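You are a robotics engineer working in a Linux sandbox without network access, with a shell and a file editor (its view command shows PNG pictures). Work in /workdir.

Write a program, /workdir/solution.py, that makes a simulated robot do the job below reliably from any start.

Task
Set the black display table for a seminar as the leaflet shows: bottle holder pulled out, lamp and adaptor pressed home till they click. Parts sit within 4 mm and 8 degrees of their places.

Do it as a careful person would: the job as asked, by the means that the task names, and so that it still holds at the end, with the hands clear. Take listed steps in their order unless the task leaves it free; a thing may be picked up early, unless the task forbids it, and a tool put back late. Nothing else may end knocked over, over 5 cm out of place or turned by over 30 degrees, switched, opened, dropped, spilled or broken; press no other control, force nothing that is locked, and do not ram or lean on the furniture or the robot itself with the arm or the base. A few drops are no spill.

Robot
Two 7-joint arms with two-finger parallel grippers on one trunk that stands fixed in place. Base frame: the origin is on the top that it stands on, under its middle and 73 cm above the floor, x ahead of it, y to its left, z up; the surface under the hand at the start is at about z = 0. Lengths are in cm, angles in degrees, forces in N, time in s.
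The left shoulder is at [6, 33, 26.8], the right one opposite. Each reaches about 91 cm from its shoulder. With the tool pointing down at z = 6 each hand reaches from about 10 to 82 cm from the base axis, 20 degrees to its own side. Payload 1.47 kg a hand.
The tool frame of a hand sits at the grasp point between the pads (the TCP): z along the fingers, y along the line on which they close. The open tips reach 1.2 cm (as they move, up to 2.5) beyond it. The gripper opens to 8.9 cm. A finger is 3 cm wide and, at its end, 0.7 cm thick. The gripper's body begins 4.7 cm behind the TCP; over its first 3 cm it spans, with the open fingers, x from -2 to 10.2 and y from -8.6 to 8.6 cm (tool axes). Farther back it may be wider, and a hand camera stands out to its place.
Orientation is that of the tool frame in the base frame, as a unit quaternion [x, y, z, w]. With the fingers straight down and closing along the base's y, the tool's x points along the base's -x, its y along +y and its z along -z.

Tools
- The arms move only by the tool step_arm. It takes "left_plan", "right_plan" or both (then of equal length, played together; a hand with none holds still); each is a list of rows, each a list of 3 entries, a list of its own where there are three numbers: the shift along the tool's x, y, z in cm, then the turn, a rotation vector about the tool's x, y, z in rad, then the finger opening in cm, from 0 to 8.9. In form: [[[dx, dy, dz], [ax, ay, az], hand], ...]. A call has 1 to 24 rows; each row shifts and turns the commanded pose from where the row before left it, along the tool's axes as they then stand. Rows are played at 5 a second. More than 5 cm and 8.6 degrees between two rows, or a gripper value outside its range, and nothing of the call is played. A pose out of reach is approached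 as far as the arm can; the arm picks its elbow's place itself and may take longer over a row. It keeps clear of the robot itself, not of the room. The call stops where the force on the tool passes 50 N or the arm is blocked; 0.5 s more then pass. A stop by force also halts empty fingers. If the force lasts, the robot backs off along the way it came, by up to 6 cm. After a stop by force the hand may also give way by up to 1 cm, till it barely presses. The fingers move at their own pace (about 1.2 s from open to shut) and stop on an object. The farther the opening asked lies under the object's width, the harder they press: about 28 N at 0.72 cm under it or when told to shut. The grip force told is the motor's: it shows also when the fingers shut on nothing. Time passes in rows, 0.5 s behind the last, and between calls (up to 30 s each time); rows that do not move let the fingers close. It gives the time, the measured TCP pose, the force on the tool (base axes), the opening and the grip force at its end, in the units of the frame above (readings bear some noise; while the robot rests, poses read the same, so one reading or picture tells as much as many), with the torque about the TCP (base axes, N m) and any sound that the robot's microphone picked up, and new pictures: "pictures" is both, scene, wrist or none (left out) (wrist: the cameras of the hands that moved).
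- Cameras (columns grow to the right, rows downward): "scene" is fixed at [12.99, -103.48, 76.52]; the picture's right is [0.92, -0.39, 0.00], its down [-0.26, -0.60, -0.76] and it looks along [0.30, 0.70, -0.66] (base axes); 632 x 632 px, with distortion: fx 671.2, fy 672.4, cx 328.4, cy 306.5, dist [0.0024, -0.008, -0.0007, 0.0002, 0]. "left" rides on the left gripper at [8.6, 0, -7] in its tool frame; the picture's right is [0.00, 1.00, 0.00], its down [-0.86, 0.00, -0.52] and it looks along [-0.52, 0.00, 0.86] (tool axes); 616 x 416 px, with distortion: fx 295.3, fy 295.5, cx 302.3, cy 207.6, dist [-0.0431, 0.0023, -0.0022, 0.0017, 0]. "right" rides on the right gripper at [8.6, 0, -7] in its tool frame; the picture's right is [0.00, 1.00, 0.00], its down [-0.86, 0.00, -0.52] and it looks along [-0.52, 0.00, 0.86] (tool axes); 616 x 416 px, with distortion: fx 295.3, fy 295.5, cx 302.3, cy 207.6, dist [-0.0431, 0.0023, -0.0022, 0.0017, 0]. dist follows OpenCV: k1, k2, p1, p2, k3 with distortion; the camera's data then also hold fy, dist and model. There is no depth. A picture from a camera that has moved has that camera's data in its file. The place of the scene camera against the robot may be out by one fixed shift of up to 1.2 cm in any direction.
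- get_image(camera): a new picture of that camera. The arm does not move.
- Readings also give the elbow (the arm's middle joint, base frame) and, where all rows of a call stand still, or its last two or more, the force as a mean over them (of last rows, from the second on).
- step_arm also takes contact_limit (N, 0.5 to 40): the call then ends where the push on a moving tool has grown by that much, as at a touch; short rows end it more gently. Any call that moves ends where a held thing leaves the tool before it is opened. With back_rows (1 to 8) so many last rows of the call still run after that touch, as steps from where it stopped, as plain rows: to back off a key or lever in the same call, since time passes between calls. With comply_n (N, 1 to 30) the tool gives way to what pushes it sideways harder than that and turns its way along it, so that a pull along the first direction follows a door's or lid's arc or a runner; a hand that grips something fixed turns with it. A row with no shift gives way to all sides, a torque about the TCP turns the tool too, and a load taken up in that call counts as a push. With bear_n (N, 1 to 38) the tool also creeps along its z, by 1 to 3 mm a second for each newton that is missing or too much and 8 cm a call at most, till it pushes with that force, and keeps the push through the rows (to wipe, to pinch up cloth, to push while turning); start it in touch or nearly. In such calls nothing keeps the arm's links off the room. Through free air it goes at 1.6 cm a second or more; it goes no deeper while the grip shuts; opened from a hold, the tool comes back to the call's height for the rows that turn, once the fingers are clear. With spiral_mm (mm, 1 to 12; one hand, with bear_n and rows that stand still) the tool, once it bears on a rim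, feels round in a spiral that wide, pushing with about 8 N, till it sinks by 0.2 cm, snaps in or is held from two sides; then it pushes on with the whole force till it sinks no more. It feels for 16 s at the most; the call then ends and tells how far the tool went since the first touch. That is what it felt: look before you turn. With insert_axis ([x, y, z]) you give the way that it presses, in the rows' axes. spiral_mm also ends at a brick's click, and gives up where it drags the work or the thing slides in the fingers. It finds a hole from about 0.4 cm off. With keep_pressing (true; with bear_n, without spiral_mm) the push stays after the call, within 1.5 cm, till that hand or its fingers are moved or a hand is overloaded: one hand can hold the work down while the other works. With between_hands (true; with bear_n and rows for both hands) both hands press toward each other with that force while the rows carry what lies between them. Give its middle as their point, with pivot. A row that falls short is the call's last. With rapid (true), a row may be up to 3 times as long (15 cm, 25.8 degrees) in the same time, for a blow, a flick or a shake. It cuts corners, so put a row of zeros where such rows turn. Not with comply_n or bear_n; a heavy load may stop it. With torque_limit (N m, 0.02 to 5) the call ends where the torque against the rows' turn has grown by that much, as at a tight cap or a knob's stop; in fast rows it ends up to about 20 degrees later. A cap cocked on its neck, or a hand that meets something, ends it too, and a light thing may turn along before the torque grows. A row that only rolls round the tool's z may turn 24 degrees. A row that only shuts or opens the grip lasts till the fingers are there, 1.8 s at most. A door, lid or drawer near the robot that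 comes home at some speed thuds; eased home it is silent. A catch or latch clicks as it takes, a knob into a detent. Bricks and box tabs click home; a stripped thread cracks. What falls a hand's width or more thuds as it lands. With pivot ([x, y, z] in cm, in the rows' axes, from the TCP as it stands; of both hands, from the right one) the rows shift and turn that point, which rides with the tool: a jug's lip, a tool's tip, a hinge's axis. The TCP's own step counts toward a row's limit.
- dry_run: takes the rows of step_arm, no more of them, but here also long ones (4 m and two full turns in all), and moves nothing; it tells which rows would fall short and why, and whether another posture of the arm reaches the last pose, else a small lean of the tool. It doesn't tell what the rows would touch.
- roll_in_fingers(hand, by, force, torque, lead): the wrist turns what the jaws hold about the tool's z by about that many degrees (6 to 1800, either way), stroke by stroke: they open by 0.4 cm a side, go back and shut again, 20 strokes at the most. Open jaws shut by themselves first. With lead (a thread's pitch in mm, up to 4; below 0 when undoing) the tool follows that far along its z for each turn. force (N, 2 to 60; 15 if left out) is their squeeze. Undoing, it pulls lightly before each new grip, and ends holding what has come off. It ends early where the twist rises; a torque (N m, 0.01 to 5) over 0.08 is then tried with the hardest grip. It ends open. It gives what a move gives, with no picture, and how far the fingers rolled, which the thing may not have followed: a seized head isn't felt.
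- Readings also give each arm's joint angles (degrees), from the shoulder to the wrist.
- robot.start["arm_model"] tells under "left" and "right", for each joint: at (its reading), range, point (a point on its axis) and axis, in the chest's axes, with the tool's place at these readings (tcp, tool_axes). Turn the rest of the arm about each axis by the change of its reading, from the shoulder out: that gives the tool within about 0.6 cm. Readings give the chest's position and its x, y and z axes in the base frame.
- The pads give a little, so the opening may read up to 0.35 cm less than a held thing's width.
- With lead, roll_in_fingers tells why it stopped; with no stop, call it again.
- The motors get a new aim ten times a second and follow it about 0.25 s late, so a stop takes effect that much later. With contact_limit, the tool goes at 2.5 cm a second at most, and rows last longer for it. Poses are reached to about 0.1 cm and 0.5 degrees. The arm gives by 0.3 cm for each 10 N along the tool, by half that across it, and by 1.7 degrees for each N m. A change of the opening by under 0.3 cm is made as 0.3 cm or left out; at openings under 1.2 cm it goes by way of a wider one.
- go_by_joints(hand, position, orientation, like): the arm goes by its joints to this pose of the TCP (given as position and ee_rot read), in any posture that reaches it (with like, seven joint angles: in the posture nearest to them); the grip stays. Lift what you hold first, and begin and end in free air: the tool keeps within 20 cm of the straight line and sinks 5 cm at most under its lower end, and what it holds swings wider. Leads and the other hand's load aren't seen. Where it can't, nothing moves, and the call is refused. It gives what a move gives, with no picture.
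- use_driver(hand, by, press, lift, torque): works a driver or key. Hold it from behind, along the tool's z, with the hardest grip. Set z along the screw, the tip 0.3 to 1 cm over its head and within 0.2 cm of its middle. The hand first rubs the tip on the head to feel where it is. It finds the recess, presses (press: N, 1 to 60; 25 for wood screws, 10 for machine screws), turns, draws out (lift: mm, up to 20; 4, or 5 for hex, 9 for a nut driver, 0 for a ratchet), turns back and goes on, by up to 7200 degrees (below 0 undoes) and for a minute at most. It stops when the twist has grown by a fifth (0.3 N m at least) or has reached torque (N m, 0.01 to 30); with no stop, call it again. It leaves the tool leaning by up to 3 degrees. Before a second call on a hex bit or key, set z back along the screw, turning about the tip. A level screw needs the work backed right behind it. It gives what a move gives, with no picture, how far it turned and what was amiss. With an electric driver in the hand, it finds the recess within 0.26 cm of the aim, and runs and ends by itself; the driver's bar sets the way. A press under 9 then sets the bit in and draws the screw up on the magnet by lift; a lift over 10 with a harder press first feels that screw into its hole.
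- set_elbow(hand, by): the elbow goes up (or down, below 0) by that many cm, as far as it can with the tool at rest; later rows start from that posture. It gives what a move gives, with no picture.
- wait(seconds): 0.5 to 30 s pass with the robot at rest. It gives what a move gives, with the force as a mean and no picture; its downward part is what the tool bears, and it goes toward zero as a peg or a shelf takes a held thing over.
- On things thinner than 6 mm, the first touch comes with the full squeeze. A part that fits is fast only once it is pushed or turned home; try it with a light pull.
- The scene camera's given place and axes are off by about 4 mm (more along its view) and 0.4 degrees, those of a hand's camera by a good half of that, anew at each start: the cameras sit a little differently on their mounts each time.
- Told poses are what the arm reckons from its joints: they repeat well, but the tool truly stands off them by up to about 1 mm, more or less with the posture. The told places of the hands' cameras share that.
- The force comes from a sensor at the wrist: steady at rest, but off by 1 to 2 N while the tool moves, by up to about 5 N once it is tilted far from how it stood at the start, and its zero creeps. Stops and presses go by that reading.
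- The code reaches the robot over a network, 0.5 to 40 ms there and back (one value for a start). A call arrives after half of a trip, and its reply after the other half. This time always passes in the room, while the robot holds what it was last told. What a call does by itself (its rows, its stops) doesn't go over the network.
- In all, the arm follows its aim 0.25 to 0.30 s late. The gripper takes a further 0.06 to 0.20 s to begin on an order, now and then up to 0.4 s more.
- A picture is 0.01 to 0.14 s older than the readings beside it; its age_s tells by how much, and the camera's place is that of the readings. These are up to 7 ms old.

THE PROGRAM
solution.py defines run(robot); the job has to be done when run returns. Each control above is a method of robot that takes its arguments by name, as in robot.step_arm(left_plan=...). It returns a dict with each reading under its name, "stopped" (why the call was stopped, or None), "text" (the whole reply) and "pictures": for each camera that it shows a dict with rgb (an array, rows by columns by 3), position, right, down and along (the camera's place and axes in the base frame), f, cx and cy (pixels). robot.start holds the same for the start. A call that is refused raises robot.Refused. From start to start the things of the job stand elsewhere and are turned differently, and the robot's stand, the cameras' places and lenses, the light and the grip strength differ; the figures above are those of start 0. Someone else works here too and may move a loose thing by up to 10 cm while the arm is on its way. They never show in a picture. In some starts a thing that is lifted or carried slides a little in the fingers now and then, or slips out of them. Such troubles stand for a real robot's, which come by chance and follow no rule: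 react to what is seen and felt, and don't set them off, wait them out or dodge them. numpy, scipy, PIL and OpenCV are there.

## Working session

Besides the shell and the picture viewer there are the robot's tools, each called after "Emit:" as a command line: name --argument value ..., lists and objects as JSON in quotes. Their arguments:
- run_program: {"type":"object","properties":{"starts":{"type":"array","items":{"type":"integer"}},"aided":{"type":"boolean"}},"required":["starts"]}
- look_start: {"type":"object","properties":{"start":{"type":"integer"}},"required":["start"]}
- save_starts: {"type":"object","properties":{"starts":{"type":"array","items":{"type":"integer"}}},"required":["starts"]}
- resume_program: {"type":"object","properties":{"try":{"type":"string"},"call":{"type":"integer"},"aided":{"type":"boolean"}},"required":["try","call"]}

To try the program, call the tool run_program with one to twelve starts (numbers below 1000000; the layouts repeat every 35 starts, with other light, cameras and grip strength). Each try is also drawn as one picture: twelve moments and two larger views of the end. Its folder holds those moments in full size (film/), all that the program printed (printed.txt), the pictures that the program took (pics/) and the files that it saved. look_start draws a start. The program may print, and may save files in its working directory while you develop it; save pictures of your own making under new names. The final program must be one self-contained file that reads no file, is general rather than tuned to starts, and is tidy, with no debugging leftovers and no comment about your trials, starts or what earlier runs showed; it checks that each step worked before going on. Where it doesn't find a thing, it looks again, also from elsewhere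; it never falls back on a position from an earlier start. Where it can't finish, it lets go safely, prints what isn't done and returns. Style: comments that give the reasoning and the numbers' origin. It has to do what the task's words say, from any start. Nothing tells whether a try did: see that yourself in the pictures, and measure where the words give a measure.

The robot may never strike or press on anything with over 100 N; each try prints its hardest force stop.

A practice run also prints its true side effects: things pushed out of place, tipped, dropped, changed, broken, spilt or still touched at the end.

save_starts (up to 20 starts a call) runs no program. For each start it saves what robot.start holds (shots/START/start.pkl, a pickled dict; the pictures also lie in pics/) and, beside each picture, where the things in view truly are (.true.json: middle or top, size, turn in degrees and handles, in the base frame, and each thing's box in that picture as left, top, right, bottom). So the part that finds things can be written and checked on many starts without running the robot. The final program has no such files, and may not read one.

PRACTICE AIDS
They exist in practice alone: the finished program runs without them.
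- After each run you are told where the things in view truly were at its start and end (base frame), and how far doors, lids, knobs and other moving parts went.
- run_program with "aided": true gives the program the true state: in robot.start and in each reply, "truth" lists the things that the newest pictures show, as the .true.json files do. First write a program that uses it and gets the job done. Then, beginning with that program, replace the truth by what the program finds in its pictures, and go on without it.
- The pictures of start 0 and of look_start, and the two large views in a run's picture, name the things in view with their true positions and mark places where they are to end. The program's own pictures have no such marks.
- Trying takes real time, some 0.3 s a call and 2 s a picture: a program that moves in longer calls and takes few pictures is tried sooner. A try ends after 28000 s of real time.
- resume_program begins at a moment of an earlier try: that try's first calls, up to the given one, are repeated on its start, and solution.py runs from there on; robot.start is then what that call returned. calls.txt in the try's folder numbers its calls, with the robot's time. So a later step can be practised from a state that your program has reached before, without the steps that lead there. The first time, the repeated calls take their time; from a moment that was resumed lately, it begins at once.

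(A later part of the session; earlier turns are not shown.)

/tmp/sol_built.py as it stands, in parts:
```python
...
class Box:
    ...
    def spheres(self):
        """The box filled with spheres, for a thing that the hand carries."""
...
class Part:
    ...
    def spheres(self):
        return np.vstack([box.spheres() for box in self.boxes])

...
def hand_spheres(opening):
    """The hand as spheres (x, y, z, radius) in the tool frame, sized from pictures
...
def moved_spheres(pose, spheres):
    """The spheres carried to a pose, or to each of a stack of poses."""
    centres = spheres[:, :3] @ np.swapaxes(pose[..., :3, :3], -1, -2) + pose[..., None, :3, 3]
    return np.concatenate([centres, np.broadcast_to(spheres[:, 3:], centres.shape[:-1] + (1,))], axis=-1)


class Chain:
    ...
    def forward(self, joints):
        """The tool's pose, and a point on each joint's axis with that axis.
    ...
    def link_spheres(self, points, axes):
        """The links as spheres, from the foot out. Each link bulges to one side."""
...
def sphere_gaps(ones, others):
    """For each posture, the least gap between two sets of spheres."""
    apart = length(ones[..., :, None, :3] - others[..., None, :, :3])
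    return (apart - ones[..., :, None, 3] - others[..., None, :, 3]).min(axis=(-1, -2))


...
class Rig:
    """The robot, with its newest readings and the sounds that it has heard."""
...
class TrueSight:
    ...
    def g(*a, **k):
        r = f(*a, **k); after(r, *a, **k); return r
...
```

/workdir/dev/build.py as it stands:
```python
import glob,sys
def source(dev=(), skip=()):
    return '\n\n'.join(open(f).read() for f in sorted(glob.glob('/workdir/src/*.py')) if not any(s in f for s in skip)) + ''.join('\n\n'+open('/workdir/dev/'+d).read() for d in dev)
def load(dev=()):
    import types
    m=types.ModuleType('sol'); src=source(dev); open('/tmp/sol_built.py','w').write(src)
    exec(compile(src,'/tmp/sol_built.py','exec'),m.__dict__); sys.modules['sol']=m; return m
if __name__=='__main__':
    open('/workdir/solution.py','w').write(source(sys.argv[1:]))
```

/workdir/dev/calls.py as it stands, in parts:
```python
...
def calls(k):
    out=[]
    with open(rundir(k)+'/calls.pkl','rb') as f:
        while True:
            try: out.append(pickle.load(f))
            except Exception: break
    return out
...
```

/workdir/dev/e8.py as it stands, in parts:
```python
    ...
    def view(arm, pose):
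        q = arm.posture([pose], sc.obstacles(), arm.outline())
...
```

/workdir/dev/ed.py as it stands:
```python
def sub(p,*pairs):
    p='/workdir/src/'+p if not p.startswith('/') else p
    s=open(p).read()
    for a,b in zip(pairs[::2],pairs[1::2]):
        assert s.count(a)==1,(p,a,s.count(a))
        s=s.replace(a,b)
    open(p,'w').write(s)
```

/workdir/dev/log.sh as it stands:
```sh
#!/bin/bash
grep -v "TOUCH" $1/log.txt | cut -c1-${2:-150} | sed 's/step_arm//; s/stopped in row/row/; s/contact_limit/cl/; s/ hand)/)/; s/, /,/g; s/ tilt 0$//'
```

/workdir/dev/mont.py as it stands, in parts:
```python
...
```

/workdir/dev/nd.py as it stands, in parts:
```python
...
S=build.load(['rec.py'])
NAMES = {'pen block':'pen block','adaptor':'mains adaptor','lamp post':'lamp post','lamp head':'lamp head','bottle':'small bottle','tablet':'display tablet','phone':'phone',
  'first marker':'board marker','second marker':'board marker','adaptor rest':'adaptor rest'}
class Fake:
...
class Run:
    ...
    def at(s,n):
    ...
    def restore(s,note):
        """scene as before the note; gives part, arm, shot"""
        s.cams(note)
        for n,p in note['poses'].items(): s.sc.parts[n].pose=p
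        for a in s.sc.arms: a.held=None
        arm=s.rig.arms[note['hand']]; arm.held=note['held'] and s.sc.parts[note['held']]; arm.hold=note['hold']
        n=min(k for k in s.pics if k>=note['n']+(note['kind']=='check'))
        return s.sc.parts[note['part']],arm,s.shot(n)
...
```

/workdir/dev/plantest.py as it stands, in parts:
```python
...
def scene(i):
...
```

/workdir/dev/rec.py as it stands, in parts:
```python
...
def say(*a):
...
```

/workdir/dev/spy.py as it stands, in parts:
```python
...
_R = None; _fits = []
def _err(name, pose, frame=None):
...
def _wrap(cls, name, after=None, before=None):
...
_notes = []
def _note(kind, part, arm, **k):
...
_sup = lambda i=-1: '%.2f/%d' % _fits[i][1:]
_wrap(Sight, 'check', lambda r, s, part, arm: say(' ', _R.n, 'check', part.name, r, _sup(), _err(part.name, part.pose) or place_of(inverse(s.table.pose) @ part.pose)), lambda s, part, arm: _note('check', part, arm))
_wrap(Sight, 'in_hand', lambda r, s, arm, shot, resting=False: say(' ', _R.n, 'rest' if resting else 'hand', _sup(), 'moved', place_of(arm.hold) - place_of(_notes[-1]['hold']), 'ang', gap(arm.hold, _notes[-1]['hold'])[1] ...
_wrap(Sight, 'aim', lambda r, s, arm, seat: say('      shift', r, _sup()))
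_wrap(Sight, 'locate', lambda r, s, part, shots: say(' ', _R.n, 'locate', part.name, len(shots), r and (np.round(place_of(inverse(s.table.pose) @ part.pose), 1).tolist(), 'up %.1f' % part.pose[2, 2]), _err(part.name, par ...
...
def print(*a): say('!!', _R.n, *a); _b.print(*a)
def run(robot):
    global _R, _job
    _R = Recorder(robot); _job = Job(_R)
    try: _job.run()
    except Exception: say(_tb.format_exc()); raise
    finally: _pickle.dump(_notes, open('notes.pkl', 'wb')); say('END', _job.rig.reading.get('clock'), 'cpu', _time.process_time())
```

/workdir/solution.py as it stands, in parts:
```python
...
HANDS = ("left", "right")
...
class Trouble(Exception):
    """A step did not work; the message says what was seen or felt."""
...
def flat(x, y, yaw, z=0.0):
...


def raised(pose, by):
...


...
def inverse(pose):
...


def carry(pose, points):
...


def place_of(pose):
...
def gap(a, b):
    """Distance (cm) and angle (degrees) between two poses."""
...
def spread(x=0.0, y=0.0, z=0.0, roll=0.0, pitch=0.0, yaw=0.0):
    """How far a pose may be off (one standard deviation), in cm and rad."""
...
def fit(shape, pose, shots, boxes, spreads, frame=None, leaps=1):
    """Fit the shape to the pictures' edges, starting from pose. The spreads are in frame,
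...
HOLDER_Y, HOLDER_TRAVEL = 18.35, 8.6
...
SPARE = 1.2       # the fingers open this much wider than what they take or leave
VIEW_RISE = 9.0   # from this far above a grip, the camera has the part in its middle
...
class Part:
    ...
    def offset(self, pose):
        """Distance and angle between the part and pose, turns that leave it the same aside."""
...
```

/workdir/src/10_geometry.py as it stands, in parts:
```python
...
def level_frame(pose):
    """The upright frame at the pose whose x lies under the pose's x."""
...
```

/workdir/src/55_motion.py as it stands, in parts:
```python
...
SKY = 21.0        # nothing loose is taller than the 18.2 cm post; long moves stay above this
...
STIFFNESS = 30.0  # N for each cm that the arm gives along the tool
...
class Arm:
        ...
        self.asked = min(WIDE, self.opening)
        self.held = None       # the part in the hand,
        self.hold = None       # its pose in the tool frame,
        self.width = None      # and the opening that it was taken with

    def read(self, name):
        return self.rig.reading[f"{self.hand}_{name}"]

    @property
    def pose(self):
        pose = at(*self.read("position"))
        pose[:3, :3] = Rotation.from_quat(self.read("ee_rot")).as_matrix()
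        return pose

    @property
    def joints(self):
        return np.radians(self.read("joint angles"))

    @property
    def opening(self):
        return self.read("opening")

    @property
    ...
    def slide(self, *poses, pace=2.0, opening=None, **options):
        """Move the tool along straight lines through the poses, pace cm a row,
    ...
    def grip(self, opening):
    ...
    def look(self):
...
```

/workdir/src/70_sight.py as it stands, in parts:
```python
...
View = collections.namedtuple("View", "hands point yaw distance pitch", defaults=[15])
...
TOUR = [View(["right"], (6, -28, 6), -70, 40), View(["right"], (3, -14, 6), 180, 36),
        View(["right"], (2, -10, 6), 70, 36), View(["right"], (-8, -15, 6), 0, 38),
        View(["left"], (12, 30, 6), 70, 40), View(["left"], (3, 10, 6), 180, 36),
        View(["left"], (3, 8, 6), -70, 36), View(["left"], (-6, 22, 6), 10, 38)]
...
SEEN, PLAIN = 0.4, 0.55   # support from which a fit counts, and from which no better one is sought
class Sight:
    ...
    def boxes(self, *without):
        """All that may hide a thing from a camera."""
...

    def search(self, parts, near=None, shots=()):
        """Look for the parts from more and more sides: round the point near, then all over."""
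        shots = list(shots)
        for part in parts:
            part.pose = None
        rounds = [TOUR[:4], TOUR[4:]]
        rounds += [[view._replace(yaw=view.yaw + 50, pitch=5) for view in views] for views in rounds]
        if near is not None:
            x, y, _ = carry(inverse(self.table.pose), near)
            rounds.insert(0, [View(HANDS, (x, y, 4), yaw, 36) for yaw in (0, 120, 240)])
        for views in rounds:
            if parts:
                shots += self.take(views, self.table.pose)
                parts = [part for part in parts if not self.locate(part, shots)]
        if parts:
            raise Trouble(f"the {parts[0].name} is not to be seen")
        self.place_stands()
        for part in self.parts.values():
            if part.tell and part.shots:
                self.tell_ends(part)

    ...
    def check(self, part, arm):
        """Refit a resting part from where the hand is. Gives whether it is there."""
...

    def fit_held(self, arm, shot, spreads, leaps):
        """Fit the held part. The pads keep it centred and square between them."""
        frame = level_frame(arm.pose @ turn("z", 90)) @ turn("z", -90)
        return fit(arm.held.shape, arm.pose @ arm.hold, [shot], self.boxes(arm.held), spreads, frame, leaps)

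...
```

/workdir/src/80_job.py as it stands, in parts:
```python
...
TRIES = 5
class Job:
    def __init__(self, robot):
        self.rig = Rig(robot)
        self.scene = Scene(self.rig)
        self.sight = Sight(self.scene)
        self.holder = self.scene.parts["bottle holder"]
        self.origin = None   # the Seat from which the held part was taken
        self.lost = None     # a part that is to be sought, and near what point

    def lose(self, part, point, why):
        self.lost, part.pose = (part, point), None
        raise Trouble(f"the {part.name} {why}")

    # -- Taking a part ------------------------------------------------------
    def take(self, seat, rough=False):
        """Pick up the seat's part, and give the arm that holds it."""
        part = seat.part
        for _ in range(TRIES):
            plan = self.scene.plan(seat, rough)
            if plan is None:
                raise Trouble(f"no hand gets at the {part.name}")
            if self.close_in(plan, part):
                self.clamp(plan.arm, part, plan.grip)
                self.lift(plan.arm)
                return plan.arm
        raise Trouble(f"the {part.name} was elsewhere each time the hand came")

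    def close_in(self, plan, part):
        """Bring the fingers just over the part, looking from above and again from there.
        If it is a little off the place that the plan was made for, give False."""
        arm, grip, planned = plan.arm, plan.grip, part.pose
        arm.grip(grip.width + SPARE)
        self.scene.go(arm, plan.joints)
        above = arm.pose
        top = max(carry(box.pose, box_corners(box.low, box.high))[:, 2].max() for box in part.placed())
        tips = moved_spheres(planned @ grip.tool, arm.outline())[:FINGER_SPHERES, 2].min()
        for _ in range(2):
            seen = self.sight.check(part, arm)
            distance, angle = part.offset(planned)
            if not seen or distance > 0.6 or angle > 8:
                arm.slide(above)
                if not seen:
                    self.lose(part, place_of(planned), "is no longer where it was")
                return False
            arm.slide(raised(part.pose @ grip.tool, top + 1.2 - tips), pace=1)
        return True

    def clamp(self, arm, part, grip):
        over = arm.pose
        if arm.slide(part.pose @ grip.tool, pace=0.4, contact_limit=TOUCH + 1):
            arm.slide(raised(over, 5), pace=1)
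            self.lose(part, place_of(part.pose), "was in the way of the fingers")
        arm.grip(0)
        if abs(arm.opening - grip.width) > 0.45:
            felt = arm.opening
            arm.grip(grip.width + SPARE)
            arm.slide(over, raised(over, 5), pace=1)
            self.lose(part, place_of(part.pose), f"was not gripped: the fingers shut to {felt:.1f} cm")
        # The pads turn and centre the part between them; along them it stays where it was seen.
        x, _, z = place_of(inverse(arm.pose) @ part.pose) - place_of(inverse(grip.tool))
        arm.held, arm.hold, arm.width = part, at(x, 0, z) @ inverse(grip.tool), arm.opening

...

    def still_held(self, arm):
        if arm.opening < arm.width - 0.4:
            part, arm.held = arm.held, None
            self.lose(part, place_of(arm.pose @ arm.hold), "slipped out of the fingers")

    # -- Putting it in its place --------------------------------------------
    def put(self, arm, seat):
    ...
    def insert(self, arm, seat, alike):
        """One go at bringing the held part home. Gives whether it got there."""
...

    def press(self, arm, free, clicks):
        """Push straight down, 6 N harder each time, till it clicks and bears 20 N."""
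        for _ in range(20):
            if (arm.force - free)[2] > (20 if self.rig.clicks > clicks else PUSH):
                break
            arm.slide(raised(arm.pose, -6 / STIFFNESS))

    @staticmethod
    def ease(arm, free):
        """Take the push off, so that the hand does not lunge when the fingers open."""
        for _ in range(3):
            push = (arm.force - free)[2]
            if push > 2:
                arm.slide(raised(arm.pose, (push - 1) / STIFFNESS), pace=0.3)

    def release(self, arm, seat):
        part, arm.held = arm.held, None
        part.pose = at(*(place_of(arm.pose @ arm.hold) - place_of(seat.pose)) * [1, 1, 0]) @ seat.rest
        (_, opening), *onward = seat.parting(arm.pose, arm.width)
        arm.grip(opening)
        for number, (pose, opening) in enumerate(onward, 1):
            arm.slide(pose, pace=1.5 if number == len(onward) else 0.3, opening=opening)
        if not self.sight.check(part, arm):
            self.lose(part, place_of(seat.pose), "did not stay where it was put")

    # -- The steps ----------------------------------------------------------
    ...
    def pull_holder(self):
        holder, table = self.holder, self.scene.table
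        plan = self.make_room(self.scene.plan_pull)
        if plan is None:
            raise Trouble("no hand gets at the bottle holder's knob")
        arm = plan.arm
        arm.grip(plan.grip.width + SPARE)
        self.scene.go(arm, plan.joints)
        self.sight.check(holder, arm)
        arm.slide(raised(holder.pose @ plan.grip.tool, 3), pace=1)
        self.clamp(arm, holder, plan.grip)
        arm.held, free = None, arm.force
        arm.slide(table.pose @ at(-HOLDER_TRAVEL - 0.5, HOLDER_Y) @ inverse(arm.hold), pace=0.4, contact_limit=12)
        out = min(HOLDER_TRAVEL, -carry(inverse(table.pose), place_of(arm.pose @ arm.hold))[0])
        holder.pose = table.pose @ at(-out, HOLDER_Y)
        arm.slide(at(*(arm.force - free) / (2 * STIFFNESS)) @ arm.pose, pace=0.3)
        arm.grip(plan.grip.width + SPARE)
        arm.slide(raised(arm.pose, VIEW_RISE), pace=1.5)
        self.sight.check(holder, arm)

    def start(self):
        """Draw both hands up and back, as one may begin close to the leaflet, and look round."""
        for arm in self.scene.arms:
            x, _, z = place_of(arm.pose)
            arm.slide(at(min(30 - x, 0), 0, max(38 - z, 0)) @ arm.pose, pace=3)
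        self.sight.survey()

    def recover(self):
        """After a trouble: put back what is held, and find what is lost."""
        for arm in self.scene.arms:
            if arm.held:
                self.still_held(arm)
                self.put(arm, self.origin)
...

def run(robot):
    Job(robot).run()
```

```bash
cd /workdir/dev && python3 - <<'E'
from ed import sub
sub('80_job.py',
'''        self.lost = None     # a part that is to be sought, and near what point

    def lose(self, part, point, why):
        self.lost, part.pose = (part, point), None
        raise Trouble(f"the {part.name} {why}")
''','''        self.busy = None     # the part being moved, which is sought anew after any trouble
''',
'''        part = seat.part
        for _ in range(TRIES):
            plan = self.scene.plan(seat, rough)
''','''        part = self.busy = seat.part
        for _ in range(TRIES):
            plan = self.scene.plan(seat, rough)
''',
'''                    self.lose(part, place_of(planned), "is no longer where it was")
''','''                    raise Trouble(f"the {part.name} is no longer where it was")
''',
'''            self.lose(part, place_of(part.pose), "was in the way of the fingers")
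''','''            raise Trouble(f"the fingers met something at the {part.name}")
''',
'''            self.lose(part, place_of(part.pose), f"was not gripped: the fingers shut to {felt:.1f} cm")
''','''            raise Trouble(f"the {part.name} was not gripped: the fingers shut to {felt:.1f} cm")
''',
'''    def still_held(self, arm):
        if arm.opening < arm.width - 0.4:
            part, arm.held = arm.held, None
            self.lose(part, place_of(arm.pose @ arm.hold), "slipped out of the fingers")
''','''    @staticmethod
    def still_held(arm):
        if arm.is_empty:
            raise Trouble(f"the {arm.held.name} slipped out of the fingers")
''',
'''        if not self.sight.check(part, arm):
            self.lose(part, place_of(seat.pose), "did not stay where it was put")
''','''        if not self.sight.confirm(seat, arm):
            raise Trouble(f"the {part.name} did not stay where it was put")
        self.busy = None
''',
'''        holder.pose = table.pose @ at(-out, HOLDER_Y)
        arm.slide(at(*(arm.force - free) / (2 * STIFFNESS)) @ arm.pose, pace=0.3)
        arm.grip(plan.grip.width + SPARE)
        arm.slide(raised(arm.pose, VIEW_RISE), pace=1.5)
        self.sight.check(holder, arm)
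''','''        holder.pose = table.pose @ at(-out, HOLDER_Y)
        arm.slide(at(*(arm.force - free) / (2 * STIFFNESS)) @ arm.pose, pace=0.3)
        arm.grip(plan.grip.width + SPARE)
        arm.slide(raised(arm.pose, VIEW_RISE), pace=1.5)
        if not self.sight.check(holder, arm) or gap(holder.pose, table.pose @ at(-HOLDER_TRAVEL, HOLDER_Y))[0] > 0.4:
            raise Trouble("the bottle holder is not all the way out")
''',
'''        for arm in self.scene.arms:
            if arm.held:
                self.still_held(arm)
                self.put(arm, self.origin)
        if self.lost:
            self.sight.search([self.lost[0]], self.lost[1])
            self.lost = None
''','''        for arm in self.scene.arms:
            if arm.held and arm.is_empty:
                arm.held.pose, arm.held = arm.pose @ arm.hold, None
                arm.slide(raised(arm.pose, max(SKY - arm.pose[2, 3], 0)), pace=1)
            if arm.held:
                self.put(arm, self.origin)
        if self.busy:
            self.sight.search([self.busy])
            self.busy = None
''')
sub('55_motion.py','''    @property
    def other(self):''','''    @property
    def is_empty(self):
        """Whether the fingers have shut on where the held part was."""
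        return self.opening < self.width - 0.4

    @property
    def other(self):''')
sub('70_sight.py',
'''    def search(self, parts, near=None, shots=()):
        """Look for the parts from more and more sides: round the point near, then all over."""
        shots = list(shots)
        for part in parts:
            part.pose = None
        rounds = [TOUR[:4], TOUR[4:]]
        rounds += [[view._replace(yaw=view.yaw + 50, pitch=5) for view in views] for views in rounds]
        if near is not None:
            x, y, _ = carry(inverse(self.table.pose), near)
            rounds.insert(0, [View(HANDS, (x, y, 4), yaw, 36) for yaw in (0, 120, 240)])
''','''    def search(self, parts, shots=()):
        """Look for the parts from more and more sides: where they were, then all over."""
        shots, rounds = list(shots), [TOUR[:4], TOUR[4:]]
        rounds += [[view._replace(yaw=view.yaw + 50, pitch=5) for view in views] for views in rounds]
        for part in parts:
            if part.pose is not None:
                x, y, _ = place_of(inverse(self.table.pose) @ part.pose)
                rounds.insert(0, [View(HANDS, (x, y, 4), yaw, 36) for yaw in (0, 120, 240)])
                part.pose = None
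''',
'''    def fit_held(self''','''    def confirm(self, seat, arm):
        """Whether the part that the arm has just left rests in its seat."""
        part = seat.part
        if seat.leans:
            # Only from across does a camera see both ends of a device.
            shots = self.take([View(HANDS, place_of(part.pose), 0, 30)])
            spreads = spread(0.3, 0.05, 0.05, roll=3, yaw=0.3)
        else:
            shots, spreads = [arm.look()], spread(0.15, 0.15, 0.05, 1.5, 1.5, 2)
        foot = level_frame(part.pose @ at(0, 0, part.boxes[0].low[2] + seat.depth / 2))
        found = fit(part.shape, part.pose, shots, self.boxes(part), spreads, foot, leaps=2)
        if found.support < SEEN or found.count < 15:
            return False
        part.pose = found.pose
        return True

    def fit_held(self''')
s=open('spy.py').read()
a=s.index("_wrap(Sight, 'in_hand'"); b=s.index("_wrap(Sight, 'aim'")
s=s[:a]+'''_held = lambda arm: ('moved', place_of(arm.hold) - place_of(_notes[-1]['hold']), 'ang', gap(arm.hold, _notes[-1]['hold'])[1], _err(arm.held.name, arm.pose @ arm.hold, arm.pose))
_wrap(Sight, 'in_hand', lambda r, s, arm, shot: say(' ', _R.n, 'hand', _sup(-2), _sup(), *_held(arm)), lambda s, arm, shot: _note('hand', arm.held, arm))
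_wrap(Sight, 'settle_hold', lambda r, s, arm: say(' ', _R.n, 'rest', _sup(), *_held(arm)), lambda s, arm: _note('check', arm.held, arm))
_wrap(Sight, 'confirm', lambda r, s, seat, arm: (say(' ', _R.n, 'confirm', seat.part.name, r, _sup(), 'off %.2f %.1f' % seat.part.offset(seat.rest), _err(seat.part.name, seat.part.pose)), _note('confirm', seat.part, arm)))
'''+s[b:]
s=s.replace("    try: _job.run()\n","    try: _job.run(); _judge()\n")
s=s.replace("def run(robot):","""def _judge():
    h = [t for t in _R.all if t['name'] == 'display table bottle holder']
    if not h: return
    _R.get_image(camera='scene'); tb = flat(h[0]['centre'][0] - 5.8, h[0]['centre'][1] - HOLDER_Y, 0); out = []
    for name, seat in _job.scene.seats.items():
        if 'second' in name: continue
        for t in [t for t in _R.last if t['name'] == NAMES[name]] or [t for t in _R.all if t['name'] == NAMES[name]][-1:]:
            out.append('%s %s y%d t%d' % (name.split()[-1][:4], np.round(carry(inverse(tb), t['centre']), 1).tolist(), t['yaw'], t['tilt']))
    say('JUDGE', '; '.join(out).replace(', ', ','))
def run(robot):""")
open('spy.py','w').write(s)
s=open('nd.py').read()
s=s.replace("n=min(k for k in s.pics if k>=note['n']+(note['kind']=='check'))","n=min(k for k in s.pics if k>=note['n']+(note['kind']=='check'))")
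open('nd.py','w').write(s)
E
cd .. && python3 dev/build.py rec.py spy.py && python3 -c "import solution" && python3 -m pyflakes solution.py 2>/dev/null | head
```

```text
(no output)
```

Emit:
run_program --starts '[102,82,71,80,81,88]' --aided true

```text
start 102: the program ran to its end; ended at 632 s after 334 calls; force stops 0; side effects: none; picture: runs/016_start102/film.png
truly, at the start (base frame, cm): display tablet middle [32.0, -62.6, 8.1], turned 9.0 degrees; phone middle [32.7, -67.3, 8.2], turned 9.0 degrees; board marker middle [43.6, 5.6, 7.1], turned -105.0 degrees; board marker middle [42.0, -0.2, 7.1], turned -105.0 degrees; pen block middle [25.3, -51.2, 2.2], turned 78.0 degrees; lamp post middle [50.8, -2.8, 9.7], turned -105.0 degrees; lamp head middle [11.0, -52.3, 1.0], turned 122.0 degrees; mains adaptor middle [24.7, -24.5, 1.5], turned -148.0 degrees; grey castor wheel middle [18.3, -81.8, 0.9], turned -90.0 degrees; grey castor wheel middle [18.3, -90.2, 0.9], turned -90.0 degrees; display table bottle holder middle [35.5, -13.6, 5.0], slid to 0.0 (shut 0.0, open 8.6); marker board middle [47.3, 1.3, 1.8], turned -105.0 degrees; castor stem middle [18.3, -97.5, 2.8], turned -90.0 degrees; device block middle [32.4, -65.0, 1.5], turned -81.0 degrees; castor body middle [32.4, -87.3, 2.8], turned -90.0 degrees; leaflet middle [56.8, -32.3, 20.0], turned -89.0 degrees
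truly, at the end (base frame, cm): small bottle middle [13.0, -15.7, 2.9], turned 18.0 degrees; display tablet middle [32.0, -62.6, 8.1], turned 9.0 degrees; phone middle [32.7, -67.3, 8.2], turned 9.0 degrees; board marker middle [39.7, -23.5, 11.4], turned 2.0 degrees; board marker middle [39.6, -26.8, 11.4], turned 0.0 degrees; pen block middle [39.6, -25.1, 6.9], turned 90.0 degrees; lamp post middle [50.8, -2.8, 9.7], turned -105.0 degrees; lamp head middle [11.0, -52.3, 1.0], turned 122.0 degrees; mains adaptor middle [17.5, -32.6, 1.5], turned -164.0 degrees
truly, parts that move: display table bottle holder slides from 0 (shut) to 86 (open) mm: 0 at the start, 0 to 0 on the way, 0 at the end
Trouble: the right arm did not arrive: stopped (right hand): the held thing left the tool; the commanded pose is now the measured one
Trouble: the bottle is no longer where it was
Trouble: the bottle is no longer where it was
Trouble: the fingers met something at the adaptor
Trouble: the right arm did not arrive: stopped (right hand): the held thing left the tool; the commanded pose is now the measured one
Not done: put the adaptor in its place
Not done: put the lamp post in its place
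Not done: put the lamp head in its place
Not done: pull the bottle holder out
Not done: put the bottle in its place
Not done: put the tablet in its place
Not done: put the phone in its place

start 82: the program ran to its end; ended at 671 s after 424 calls; force stops 0; side effects: none; picture: runs/016_start82/film.png
truly, at the start (base frame, cm): small bottle middle [23.8, -17.4, 8.3], turned -75.0 degrees; display tablet middle [41.3, -53.8, 8.1], turned 17.0 degrees; phone middle [42.6, -58.3, 8.2], turned 17.0 degrees; board marker middle [47.8, 20.5, 7.1], turned -112.0 degrees; board marker middle [45.6, 14.9, 7.1], turned -112.0 degrees; lamp post middle [54.0, 11.4, 9.7], turned -112.0 degrees; lamp head middle [15.8, -43.5, 1.0], turned 25.0 degrees; display table bottle holder middle [35.5, -3.6, 5.0], slid to 0.0 (shut 0.0, open 8.6); leaflet middle [56.4, -19.5, 20.0], turned -84.0 degrees; adaptor rest middle [23.9, -27.6, 1.3], turned -90.0 degrees; marker board middle [51.0, 15.8, 1.8], turned -112.0 degrees; model table middle [27.2, 28.5, 2.7], turned -90.0 degrees; device block middle [42.0, -56.1, 1.5], turned -73.0 degrees; model table rest middle [27.4, 33.2, 1.4], turned -90.0 degrees
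truly, at the end (base frame, cm): small bottle middle [25.5, -3.5, 9.5], turned -98.0 degrees; display tablet middle [28.9, -23.4, 11.3], turned 90.0 degrees; phone middle [29.1, -40.5, 11.5], turned 90.0 degrees; board marker middle [39.6, -13.5, 11.4], turned 160.0 degrees; board marker middle [39.6, -16.8, 11.4], turned -19.0 degrees; pen block middle [39.6, -15.1, 6.9], turned -90.0 degrees; lamp post middle [39.6, -44.3, 12.7], turned 90.0 degrees; lamp head middle [39.7, -38.7, 20.9], turned -91.0 degrees; mains adaptor middle [40.1, -32.1, 8.3], turned -90.0 degrees
truly, parts that move: display table bottle holder slides from 0 (shut) to 86 (open) mm: 0 at the start, 0 to 86 on the way, 86 at the end

start 71: the program ran to its end; ended at 228 s after 121 calls; force stops 0; side effects: none; picture: runs/016_start71/film.png
truly, at the start (base frame, cm): small bottle middle [19.5, -12.0, 8.3], turned 79.0 degrees; display tablet middle [40.5, -55.2, 8.1], turned -7.0 degrees; phone middle [39.9, -59.9, 8.2], turned -7.0 degrees; board marker middle [47.5, 18.1, 7.1], turned -127.0 degrees; board marker middle [44.0, 13.3, 7.1], turned -127.0 degrees; pen block middle [19.0, -20.3, 2.2], turned -170.0 degrees; lamp post middle [51.2, 7.6, 9.7], turned -127.0 degrees; lamp head middle [22.0, -42.4, 1.0], turned -150.0 degrees; mains adaptor middle [17.1, -31.3, 3.0], turned -43.0 degrees; leaflet middle [58.0, -25.9, 20.0], turned -90.0 degrees; display table bottle holder middle [35.5, -3.6, 5.0], slid to 0.0 (shut 0.0, open 8.6); marker board middle [49.4, 12.7, 1.8], turned -127.0 degrees; adaptor rest middle [23.9, -27.6, 1.3], turned -90.0 degrees; device block middle [40.2, -57.6, 1.5], turned -97.0 degrees
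truly, at the end (base frame, cm): small bottle middle [19.5, -12.0, 8.3], turned 79.0 degrees; display tablet middle [40.5, -55.2, 8.1], turned -7.0 degrees; phone middle [39.9, -59.9, 8.2], turned -7.0 degrees; board marker middle [47.5, 18.1, 7.1], turned -127.0 degrees; board marker middle [44.0, 13.3, 7.1], turned -127.0 degrees; pen block middle [19.0, -20.3, 2.2], turned -170.0 degrees; lamp post middle [51.2, 7.6, 9.7], turned -127.0 degrees; lamp head middle [22.0, -42.4, 1.0], turned -150.0 degrees; mains adaptor middle [17.1, -31.3, 3.0], turned -43.0 degrees
truly, parts that move: display table bottle holder slides from 0 (shut) to 86 (open) mm: 0 at the start, 0 to 0 on the way, 0 at the end
Trouble: go_by_joints was refused: it found no way there; nothing moved
Trouble: go_by_joints was refused: it found no way there; nothing moved
Trouble: go_by_joints was refused: it found no way there; nothing moved
Trouble: go_by_joints was refused: it found no way there; nothing moved
Trouble: go_by_joints was refused: it found no way there; nothing moved
Not done: put the pen block in its place
Not done: put the first marker in its place
Not done: put the second marker in its place
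Not done: put the adaptor in its place
Not done: put the lamp post in its place
Not done: put the lamp head in its place
Not done: pull the bottle holder out
Not done: put the bottle in its place
Not done: put the tablet in its place
Not done: put the phone in its place

start 80: the program ran to its end; ended at 602 s after 397 calls; force stops 0; side effects: demo lamp is still touched; picture: runs/016_start80/film.png
truly, at the start (base frame, cm): small bottle middle [25.2, 35.0, 8.3], turned -2.0 degrees; display tablet middle [34.9, -30.7, 8.1], turned -7.0 degrees; phone middle [34.3, -35.4, 8.2], turned -7.0 degrees; board marker middle [32.2, 34.3, 7.1], turned -90.0 degrees; board marker middle [32.2, 28.3, 7.1], turned -90.0 degrees; pen block middle [9.9, 12.5, 2.2], turned -6.0 degrees; lamp post middle [41.4, 28.1, 9.7], turned -90.0 degrees; mains adaptor middle [26.5, 19.2, 3.0], turned -56.0 degrees; leaflet middle [55.7, 0.4, 20.0], turned -84.0 degrees; marker board middle [36.9, 31.1, 1.8], turned -90.0 degrees; model table middle [27.2, 48.4, 2.7], turned -90.0 degrees; display table bottle holder middle [35.5, 16.4, 5.0], slid to 0.0 (shut 0.0, open 8.6); model star base middle [44.2, 56.9, 2.2], turned -90.0 degrees; model table rest middle [27.4, 53.1, 1.4], turned -90.0 degrees; model bottle middle [31.8, 61.4, 3.5], turned -90.0 degrees; model tablet middle [27.6, 61.4, 3.0], turned -90.0 degrees
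truly, at the end (base frame, cm): display tablet middle [34.9, -30.7, 8.1], turned -7.0 degrees; phone middle [34.3, -35.4, 8.2], turned -7.0 degrees; lamp post middle [39.6, -24.3, 12.7], turned -90.0 degrees; lamp head middle [-15.6, 71.0, 40.8], turned 0.0 degrees
truly, parts that move: display table bottle holder slides from 0 (shut) to 86 (open) mm: 0 at the start, 0 to 0 on the way, -0 at the end
Trouble: go_by_joints was refused: it found no way there; nothing moved
Trouble: go_by_joints was refused: it found no way there; nothing moved
Trouble: go_by_joints was refused: it found no way there; nothing moved
Trouble: go_by_joints was refused: it found no way there; nothing moved
Trouble: go_by_joints was refused: it found no way there; nothing moved
Not done: put the lamp head in its place
Not done: pull the bottle holder out
Not done: put the bottle in its place
Not done: put the tablet in its place
Not done: put the phone in its place

start 81: the program ran to its end; ended at 548 s after 334 calls; force stops 0; side effects: none; picture: runs/016_start81/film.png
truly, at the start (base frame, cm): small bottle middle [19.8, 30.0, 8.3], turned -13.0 degrees; display tablet middle [39.7, -31.3, 8.1], turned -1.0 degrees; phone middle [39.7, -36.1, 8.2], turned -1.0 degrees; board marker middle [43.5, 42.1, 7.1], turned -122.0 degrees; board marker middle [40.3, 37.0, 7.1], turned -122.0 degrees; pen block middle [24.7, -33.4, 2.2], turned -95.0 degrees; lamp post middle [48.0, 31.9, 9.7], turned -122.0 degrees; lamp head middle [26.6, -21.2, 1.0], turned -104.0 degrees; mains adaptor middle [15.6, -18.6, 3.0], turned -114.0 degrees; leaflet middle [56.5, -4.6, 20.0], turned -92.0 degrees; display table bottle holder middle [35.5, 16.4, 5.0], slid to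 0.0 (shut 0.0, open 8.6); adaptor rest middle [23.9, -7.6, 1.3], turned -90.0 degrees; marker board middle [45.7, 36.9, 1.8], turned -122.0 degrees; model table middle [27.1, 48.5, 2.7], turned -90.0 degrees; device block middle [39.7, -33.8, 1.5], turned -91.0 degrees; model table rest middle [27.4, 53.2, 1.4], turned -90.0 degrees
truly, at the end (base frame, cm): small bottle middle [19.8, 30.0, 8.3], turned -13.0 degrees; display tablet middle [39.7, -31.3, 8.1], turned -1.0 degrees; phone middle [39.7, -36.1, 8.2], turned -1.0 degrees; board marker middle [39.6, 6.7, 11.4], turned 161.0 degrees; board marker middle [39.6, 3.4, 11.4], turned -36.0 degrees; pen block middle [39.6, 5.0, 6.9], turned 90.0 degrees; lamp post middle [39.6, -24.3, 12.7], turned 0.0 degrees; lamp head middle [26.6, -21.2, 1.0], turned -104.0 degrees; mains adaptor middle [40.1, -12.2, 8.3], turned -90.0 degrees
truly, parts that move: display table bottle holder slides from 0 (shut) to 86 (open) mm: 0 at the start, 0 to 0 on the way, 0 at the end
Trouble: go_by_joints was refused: it found no way there; nothing moved
Trouble: go_by_joints was refused: it found no way there; nothing moved
Trouble: go_by_joints was refused: it found no way there; nothing moved
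Trouble: go_by_joints was refused: it found no way there; nothing moved
Trouble: go_by_joints was refused: it found no way there; nothing moved
Not done: put the lamp head in its place
Not done: pull the bottle holder out
Not done: put the bottle in its place
Not done: put the tablet in its place
Not done: put the phone in its place

start 88: the program ran to its end; ended at 466 s after 235 calls; force stops 0; side effects: none; picture: runs/016_start88/film.png
truly, at the start (base frame, cm): small bottle middle [9.9, 3.0, 8.3], turned -22.0 degrees; display tablet middle [32.2, -54.8, 8.1], turned -7.0 degrees; phone middle [31.7, -59.5, 8.2], turned -7.0 degrees; board marker middle [39.7, 22.9, 7.1], turned -101.0 degrees; board marker middle [38.6, 17.0, 7.1], turned -101.0 degrees; pen block middle [19.2, -36.1, 2.2], turned 124.0 degrees; lamp post middle [47.6, 15.1, 9.7], turned -101.0 degrees; lamp head middle [18.1, -47.8, 1.0], turned 3.0 degrees; mains adaptor middle [11.9, -8.2, 3.0], turned 71.0 degrees; display table bottle holder middle [35.5, -3.6, 5.0], slid to 0.0 (shut 0.0, open 8.6); leaflet middle [55.7, -19.1, 20.0], turned -84.0 degrees; marker board middle [43.7, 18.9, 1.8], turned -101.0 degrees; adaptor rest middle [23.9, -27.6, 1.3], turned -90.0 degrees; model table middle [27.2, 28.5, 2.7], turned -90.0 degrees; model table rest middle [27.4, 33.2, 1.4], turned -90.0 degrees; device block middle [31.9, -57.2, 1.5], turned -97.0 degrees
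truly, at the end (base frame, cm): small bottle middle [9.9, 3.0, 8.3], turned -22.0 degrees; display tablet middle [32.2, -54.8, 8.1], turned -7.0 degrees; board marker middle [39.6, -13.4, 11.4], turned 2.0 degrees; board marker middle [39.6, -16.8, 11.4], turned 4.0 degrees; pen block middle [39.6, -15.1, 6.9], turned 90.0 degrees; lamp post middle [47.6, 15.1, 9.7], turned -101.0 degrees; lamp head middle [18.1, -47.8, 1.0], turned 3.0 degrees; mains adaptor middle [2.8, -9.6, 1.5], turned 144.0 degrees
truly, parts that move: display table bottle holder slides from 0 (shut) to 86 (open) mm: 0 at the start, 0 to 0 on the way, 0 at the end
Trouble: the adaptor slipped out of the fingers
Trouble: go_by_joints was refused: it found no way there; nothing moved
Trouble: go_by_joints was refused: it found no way there; nothing moved
Trouble: go_by_joints was refused: it found no way there; nothing moved
Trouble: go_by_joints was refused: it found no way there; nothing moved
Not done: put the adaptor in its place
Not done: put the lamp post in its place
Not done: put the lamp head in its place
Not done: pull the bottle holder out
Not done: put the bottle in its place
Not done: put the tablet in its place
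Not done: put the phone in its place
```

```bash
cd /workdir && bash dev/log.sh runs/016_start102 170 | sed -n '38,140p'; grep -h JUDGE runs/016_start82/log.txt
```

```text
  120 confirm first marker True 0.85/70 off 0.18 0.5 err [0.06,0.14,0.03] yaw 0.0
== second marker 120 217.0 cpu 51.63
  plan second marker right 0.39 width 1.4 tilt 0.0
  134 check second marker True 0.86/77 err [-0.03,-0.04,-0.0] yaw 0.0
  137 check second marker True 0.90/79 err [-0.03,-0.02,-0.0] yaw 0.0
  142 rest 0.81/67 moved [0.06,-0.03,0.0] ang 0.0 err [0.08,-0.07,0.0] yaw 0.0
  148 hand 0.90/91 0.89/89 moved [0.0,0.0,0.0] ang 0.0 err [0.08,-0.0,0.01] yaw 0.0 tilt 1
      shift [0.06,-0.02,0.0] 0.99/49
  151 hand 0.87/62 0.88/61 moved [0.0,0.0,0.0] ang 0.0 err [0.05,-0.02,-0.01] yaw 0.0 tilt 1
      shift [0.09,-0.04,0.0] 0.99/50
  155 hand 0.84/54 0.84/55 moved [0.0,0.0,0.0] ang 0.0 err [0.11,-0.07,-0.03] yaw 0.0 tilt 1
  156 insert True off [0.09,-0.04,0.04]
  160 confirm second marker True 0.84/53 off 0.14 0.1 err [-0.01,-0.03,-0.03] yaw 0.0
== adaptor 160 281.4 cpu 55.22
  plan bottle right 0.1 width 3.1 tilt 0.0
  165 check bottle True 0.92/41 err [-0.04,-0.08,-0.0] yaw 0.0
  168 check bottle True 0.91/41 err [-0.09,-0.11,-0.0] yaw 0.0
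  173 rest 0.73/41 moved [-0.0,-0.04,-0.0] ang 0.0 err [0.12,-0.0,-0.0] yaw 0.0
   # 176 go_by_joints 309.3 heard: thud | stopped (right): the held thing left the tool; the commanded pose is now the measured one
!! 176 Trouble: the right arm did not arrive: stopped (right): the held thing left the tool; the commanded pose is now the measured one
  186 locate bottle 3 False 
  200 locate bottle 7 ([-11.6,2.4,2.9],'up -0.0') err [4.45,-14.31,-0.0] yaw 0.0 tilt 90
== adaptor 200 347.4 cpu 75.98
  plan bottle left 3.0 width 3.1 tilt 64.34
  215 check bottle False 0.61/12 err [4.45,-14.31,-0.0] yaw 0.0 tilt 90
!! 216 Trouble: the bottle is no longer where it was
  237 locate bottle 3 False 
  250 locate bottle 7 ([-13.2,1.9,2.9],'up -0.0') err [2.78,-14.81,-0.0] yaw 0.0 tilt 90
== adaptor 250 453.1 cpu 108.61
  plan bottle left 3.0 width 3.1 tilt 64.34
  261 check bottle False 0.64/12 err [2.78,-14.81,-0.0] yaw 0.0 tilt 90
!! 262 Trouble: the bottle is no longer where it was
  278 locate bottle 2 False 
  291 locate bottle 6 ([-18.5,15.8,2.9],'up 0.0') err [-2.42,-0.87,-0.0] yaw 0.0 tilt 90
== adaptor 291 542.4 cpu 136.51
  plan adaptor right 11.59 width 4.4 tilt 45.0
  298 check adaptor True 0.72/77 err [-0.05,-0.01,-0.0] yaw 0.5 tilt 90
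  301 check adaptor True 0.52/75 err [-0.07,-0.06,-0.0] yaw -0.3 tilt 90
!! 304 Trouble: the fingers met something at the adaptor
  314 locate adaptor 3 ([-5.0,7.4,1.5],'up -0.0') err [-0.01,-0.09,-0.0] yaw -0.9 tilt 90
== adaptor 314 591.9 cpu 149.12
  plan adaptor right 11.44 width 4.4 tilt 45.0
  318 check adaptor True 0.68/77 err [-0.06,0.01,-0.0] yaw 0.8 tilt 90
  321 check adaptor True 0.52/75 err [-0.1,-0.1,-0.0] yaw -0.8 tilt 90
  326 rest 0.51/55 moved [0.08,-0.04,-0.08] ang 0.0 err [0.11,-0.1,-0.11] yaw -0.7 tilt 90
   # 329 go_by_joints 625.5 heard: thud | stopped (right): the held thing left the tool; the commanded pose is now the measured one
!! 329 Trouble: the right arm did not arrive: stopped (right): the held thing left the tool; the commanded pose is now the measured one
!! 333 Not done: put the adaptor in its place
!! 333 Not done: put the lamp post in its place
!! 333 Not done: put the lamp head in its place
!! 333 Not done: pull the bottle holder out
!! 333 Not done: put the bottle in its place
!! 333 Not done: put the tablet in its place
!! 333 Not done: put the phone in its place
JUDGE bloc [9.9,6.9,6.9] y90 t0; mark [10.0,8.5,11.4] y2 t0; mark [9.9,5.2,11.4] y0 t0; adap [-12.2,-0.6,1.5] y-164 t90; post [21.1,29.2,9.7] y-105 t0; head [-18.7,-20.3,
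END 632.1 cpu 159.04
JUDGE bloc [9.9,6.9,6.9] y-90 t0; mark [9.9,8.5,11.4] y160 t0; mark [9.9,5.2,11.4] y-19 t0; adap [10.4,-10.1,8.3] y-90 t1; post [9.9,-22.3,12.7] y90 t0; head [10.0,-16.8,20.9] y-91 t1; bott [-4.2,18.5,9.5] y-98 t0; tabl [-0.8,-1.4,11.3] y90 t34; phon [-0.6,-18.5,11.5] y90 t32
```

```bash
cd /workdir/dev && export OMP_NUM_THREADS=1 OPENBLAS_NUM_THREADS=1 && cat > t14.py <<'E'
from nd import *
for d in sys.argv[1:]:
    C=calls(glob.glob('/workdir/runs/'+d)[0]); rig=S.Rig(Fake(C[0][2])); seen=set()
    for i,c in enumerate(C):
        if isinstance(c[2],str):
            a=rig.arms[c[1]['hand']]; key=tuple(np.round(c[1]['like']))
            if key in seen: continue
            seen.add(key)
            print(d,i,c[1]['hand'],'from',np.degrees(a.joints).round(),S.place_of(a.pose).round(1),'\n      to',np.array(c[1]['like']).round(),np.array(c[1]['position']).round(1),'op',a.opening,'other',np.degrees(a.other.joints).round())
        else: rig.reading.update(c[2])
E
python3 t14.py 016_start71 016_start80 016_start81 016_start88
```

```text
016_start71 54 left from [ 60.   7.   8. 101.   5.  82. -57.] [ 21.4 -11.4  26.2] 
      to [77. 33.  0. 84. -1. 78. -3.] [ 19.1 -20.8  14. ] op 7.2 other [-110.  -10.   -4.   96.   -0.   94.   66.]
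016_start71 55 left from [ 60.   7.   8. 101.   5.  82. -57.] [ 21.4 -11.4  26.2] 
      to [  74.   15.    0.   87.   15.   83. -109.] [ 15.4 -20.3  29.6] op 7.2 other [-110.  -10.   -4.   96.   -0.   94.   66.]
016_start80 285 left from [  68.   22.    5.  107.   -2.   51. -134.] [ 22.5 -19.4  12.3] 
      to [ 86.  26.   0. 111.  -0.  42. -94.] [  9.5 -21.1   5.9] op 2.55 other [-110.  -10.   -4.   96.   -0.   94.   67.]
016_start80 311 left from [  67.   12.    6.  101.  -15.   57. -128.] [ 26.2 -21.2  25.1] 
      to [ 57.  26.   0.  79.  10.  62. 143.] [ 39.5 -23.4  27.4] op 2.6 other [-110.  -10.   -4.   96.   -0.   94.   67.]
016_start80 337 left from [  67.   12.    7.  101.  -16.   57. -126.] [ 26.1 -21.3  25.3] 
      to [ 57.  26.   0.  80.  10.  62. 143.] [ 39.5 -23.3  27.3] op 2.6 other [-110.  -10.   -4.   96.   -0.   94.   67.]
016_start81 255 left from [ 68.   2.   6.  99.  -7.  77. -20.] [ 22.6 -14.1  33.1] 
      to [ 76.  31.   0.  94. -14.  50. -20.] [ 24.8 -26.3  12.2] op 3.8 other [-110.   -9.   -4.   95.   -1.   94.   67.]
016_start88 198 left from [104.  33.   1.  73. -17. 117. 158.] [  1.2 -11.9  24.5] 
      to [105.  38.   0.  84. -15. 100. 162.] [  1.3 -11.9  12.2] op 5.55 other [-110.   -9.   -4.   95.   -1.   94.   66.]
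016_start88 218 left from [ 84.  -5.  11. 109.  -5.  89. 156.] [ 4.8 -6.5 29.6] 
      to [105.  38.   0.  85. -15. 100. 161.] [  1.2 -11.9  12.2] op 5.55 other [-110.   -9.   -4.   95.   -1.   94.   66.]
016_start88 228 left from [ 86.  -5.   9. 109.  -6.  89. 156.] [ 4.7 -6.5 29.7] 
      to [105.  38.   0.  85. -15. 100. 162.] [  1.2 -11.9  12.2] op 5.55 other [-110.   -9.   -4.   95.   -1.   94.   66.]
```

```bash
cd /workdir/dev && export OMP_NUM_THREADS=1 OPENBLAS_NUM_THREADS=1 && cat > t15.py <<'E'
from nd import *
rows=[]
for d in sorted(glob.glob('/workdir/runs/01[4-9]_*')):
    C=calls(d); rig=S.Rig(Fake(C[0][2]))
    for i,c in enumerate(C):
        if c[0]=='go_by_joints':
            a=rig.arms[c[1]['hand']]; way=np.linspace(a.joints,np.radians(c[1]['like']),25)
            tools,pts,ax=a.chain.forward(way); links=a.chain.link_spheres(pts,ax); hand=S.moved_spheres(tools,S.hand_spheres(round(a.opening,1)))
            P=a.other.spheres(); g=S.sphere_gaps(hand,P); g2=S.sphere_gaps(links[:,5:],P); g3=S.sphere_gaps(np.concatenate([hand,links[:,5:]],1),S.MAST); g4=S.sphere_gaps(hand,links[:,:10])
            rows.append((d[-11:],i,c[1]['hand'][0],isinstance(c[2],str),g.min(),g[0],g[-1],g2.min(),g3.min(),g4.min()))
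        if not isinstance(c[2],str): rig.reading.update(c[2])
seen=set()
for k,name in ((4,'hand-partner'),(7,'links-partner'),(8,'mast'),(9,'own')):
    print(name)
    n=0
    for r in sorted(rows,key=lambda r:r[k]):
        key=(k,r[0],r[3],round(r[k]))
        if key in seen: continue
        seen.add(key); print('  ',r[:4],np.round(r[4:],1)); n+=1
        if n>(17 if k==4 else 6): break
E
python3 t15.py; cd ..; bash dev/log.sh runs/016_start88 170 | sed -n '/== adaptor/,$p' | head -20
```

```text
hand-partner
   ('016_start88', 197, 'l', False) [ 1.6 11.5  8.2  2.7  1.8 27.2]
   ('016_start80', 285, 'l', True) [ 1.7  8.1  1.7 10.5 10.3 38.3]
   ('016_start71', 84, 'l', True) [ 1.7  7.   1.7  5.5 17.  34.9]
   ('016_start81', 304, 'l', False) [ 1.8 19.6  3.7 10.8 14.7 39.6]
   ('016_start81', 291, 'l', True) [ 1.8  7.   2.7  8.4 17.7 37.6]
   ('014_start43', 147, 'r', False) [ 2.2 11.1  2.2 14.7  8.  32.6]
   ('014_start43', 7, 'r', False) [ 2.6  2.6 22.6 12.  20.1 21.4]
   ('016_start81', 295, 'l', False) [ 2.7  5.2  6.6 14.8 21.2 39.2]
   ('016_start82', 75, 'l', False) [ 2.7  7.1  2.8 12.5 12.4 34.4]
   ('015_start61', 239, 'l', False) [ 2.9  5.6 11.1 15.  14.  31.6]
   ('015_start47', 79, 'l', False) [ 2.9  2.9 14.4 12.9 10.7 27.4]
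   ('016_start80', 389, 'l', True) [ 3.3  7.1 18.3 13.  19.7 39.9]
   ('016_start81', 178, 'l', False) [ 3.5  5.4  3.5 10.2 15.4 36.5]
   ('016_start80', 311, 'l', True) [ 3.6  7.6 18.4 13.2 20.2 40.1]
   ('016_start88', 199, 'l', False) [ 3.8  8.2 10.3  2.8  1.9 27.1]
   ('014_start43', 173, 'l', False) [ 4.   8.7  4.  10.3 17.1 39.7]
   ('016_start80', 178, 'r', False) [ 4.   5.9  4.   7.3 17.8 35.6]
   ('015_start61', 423, 'l', False) [ 4.1  5.5  4.3 13.6 12.  36.1]
links-partner
   ('016_start88', 197, 'l', False) [ 1.6 11.5  8.2  2.7  1.8 27.2]
   ('016_start88', 198, 'l', True) [ 6.6  8.2  7.1  2.8  1.7 27.1]
   ('016_start88', 208, 'l', True) [ 4.8  9.9  7.2  3.9  1.7 27.6]
   ('016_start71', 84, 'l', True) [ 1.7  7.   1.7  5.5 17.  34.9]
   ('016_start80', 178, 'r', False) [ 4.   5.9  4.   7.3 17.8 35.6]
   ('016_start81', 309, 'l', True) [ 1.9  7.   2.7  8.4 17.7 37.6]
   ('016_start80', 191, 'r', False) [ 4.9  4.9 23.3  8.6 18.6 35.8]
mast
   ('016_start88', 218, 'l', True) [ 4.8  9.8  7.2  3.9  1.6 27.6]
   ('016_start88', 197, 'l', False) [ 1.6 11.5  8.2  2.7  1.8 27.2]
   ('016_start88', 209, 'l', False) [ 8.6  9.9 10.3 16.7  2.6 27.6]
   ('16_start102', 213, 'l', False) [ 6.1  6.5  6.6 28.1  3.  20.9]
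   ('016_start88', 225, 'l', False) [ 6.   6.   9.9 16.8  3.6 28.2]
   ('16_start102', 178, 'r', False) [19.3 19.6 20.5 28.5  4.  23.7]
   ('016_start88', 174, 'l', False) [ 7.5 23.2  7.9 14.   5.4 24.6]
own
   ('016_start82', 66, 'r', False) [49.3 49.3 62.7 45.5 16.1  1.5]
   ('014_start43', 116, 'l', False) [41.2 48.5 41.2 48.7 20.1  2.1]
   ('16_start102', 229, 'r', False) [49.8 60.2 50.6 46.2 17.6  2.1]
   ('016_start80', 61, 'r', False) [53.7 66.5 53.7 42.7 13.8  2.7]
   ('016_start88', 61, 'r', False) [54.  66.4 54.  43.9 15.   3. ]
   ('014_start43', 112, 'l', False) [45.7 45.7 47.4 48.5 20.   3. ]
   ('016_start88', 65, 'r', False) [54.  54.  63.4 46.1 18.2  4.1]
== adaptor 163 285.8 cpu 48.62
  plan adaptor left 2.34 width 3.0 tilt 15.0
  176 check adaptor True 0.64/75 err [-0.0,-0.08,-0.05] yaw 0.6
  179 check adaptor True 0.55/75 err [-0.02,-0.07,-0.05] yaw 0.4
  184 rest 0.50/67 moved [0.04,0.05,0.01] ang 0.0 err [-0.04,-0.0,0.04] yaw 0.4
   # 185  321.0 row 11 (left): the held thing left the tool; the commanded pose is now the measured one
!! 185 Trouble: the adaptor slipped out of the fingers
  195 locate adaptor 3 ([-26.7,12.4,1.5],'up 0.0') err [0.16,-0.01,-0.0] yaw -0.2 tilt 90
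== adaptor 195 338.3 cpu 57.32
  plan adaptor left 6.33 width 4.4 tilt 45.0
   REFUSED go_by_joints it found no way there; nothing moved
!! 197 Trouble: go_by_joints was refused: it found no way there; nothing moved
  206 locate adaptor 3 ([-26.8,12.4,1.5],'up 0.0') err [0.15,-0.01,-0.0] yaw -0.4 tilt 90
== adaptor 206 374.1 cpu 74.46
  plan adaptor left 6.32 width 4.4 tilt 45.0
   REFUSED go_by_joints it found no way there; nothing moved
!! 206 Trouble: go_by_joints was refused: it found no way there; nothing moved
  215 locate adaptor 3 ([-26.8,12.4,1.5],'up 0.0') err [0.15,-0.01,-0.0] yaw -0.6 tilt 90
== adaptor 215 405.8 cpu 91.34
  plan adaptor left 6.3 width 4.4 tilt 45.0
```

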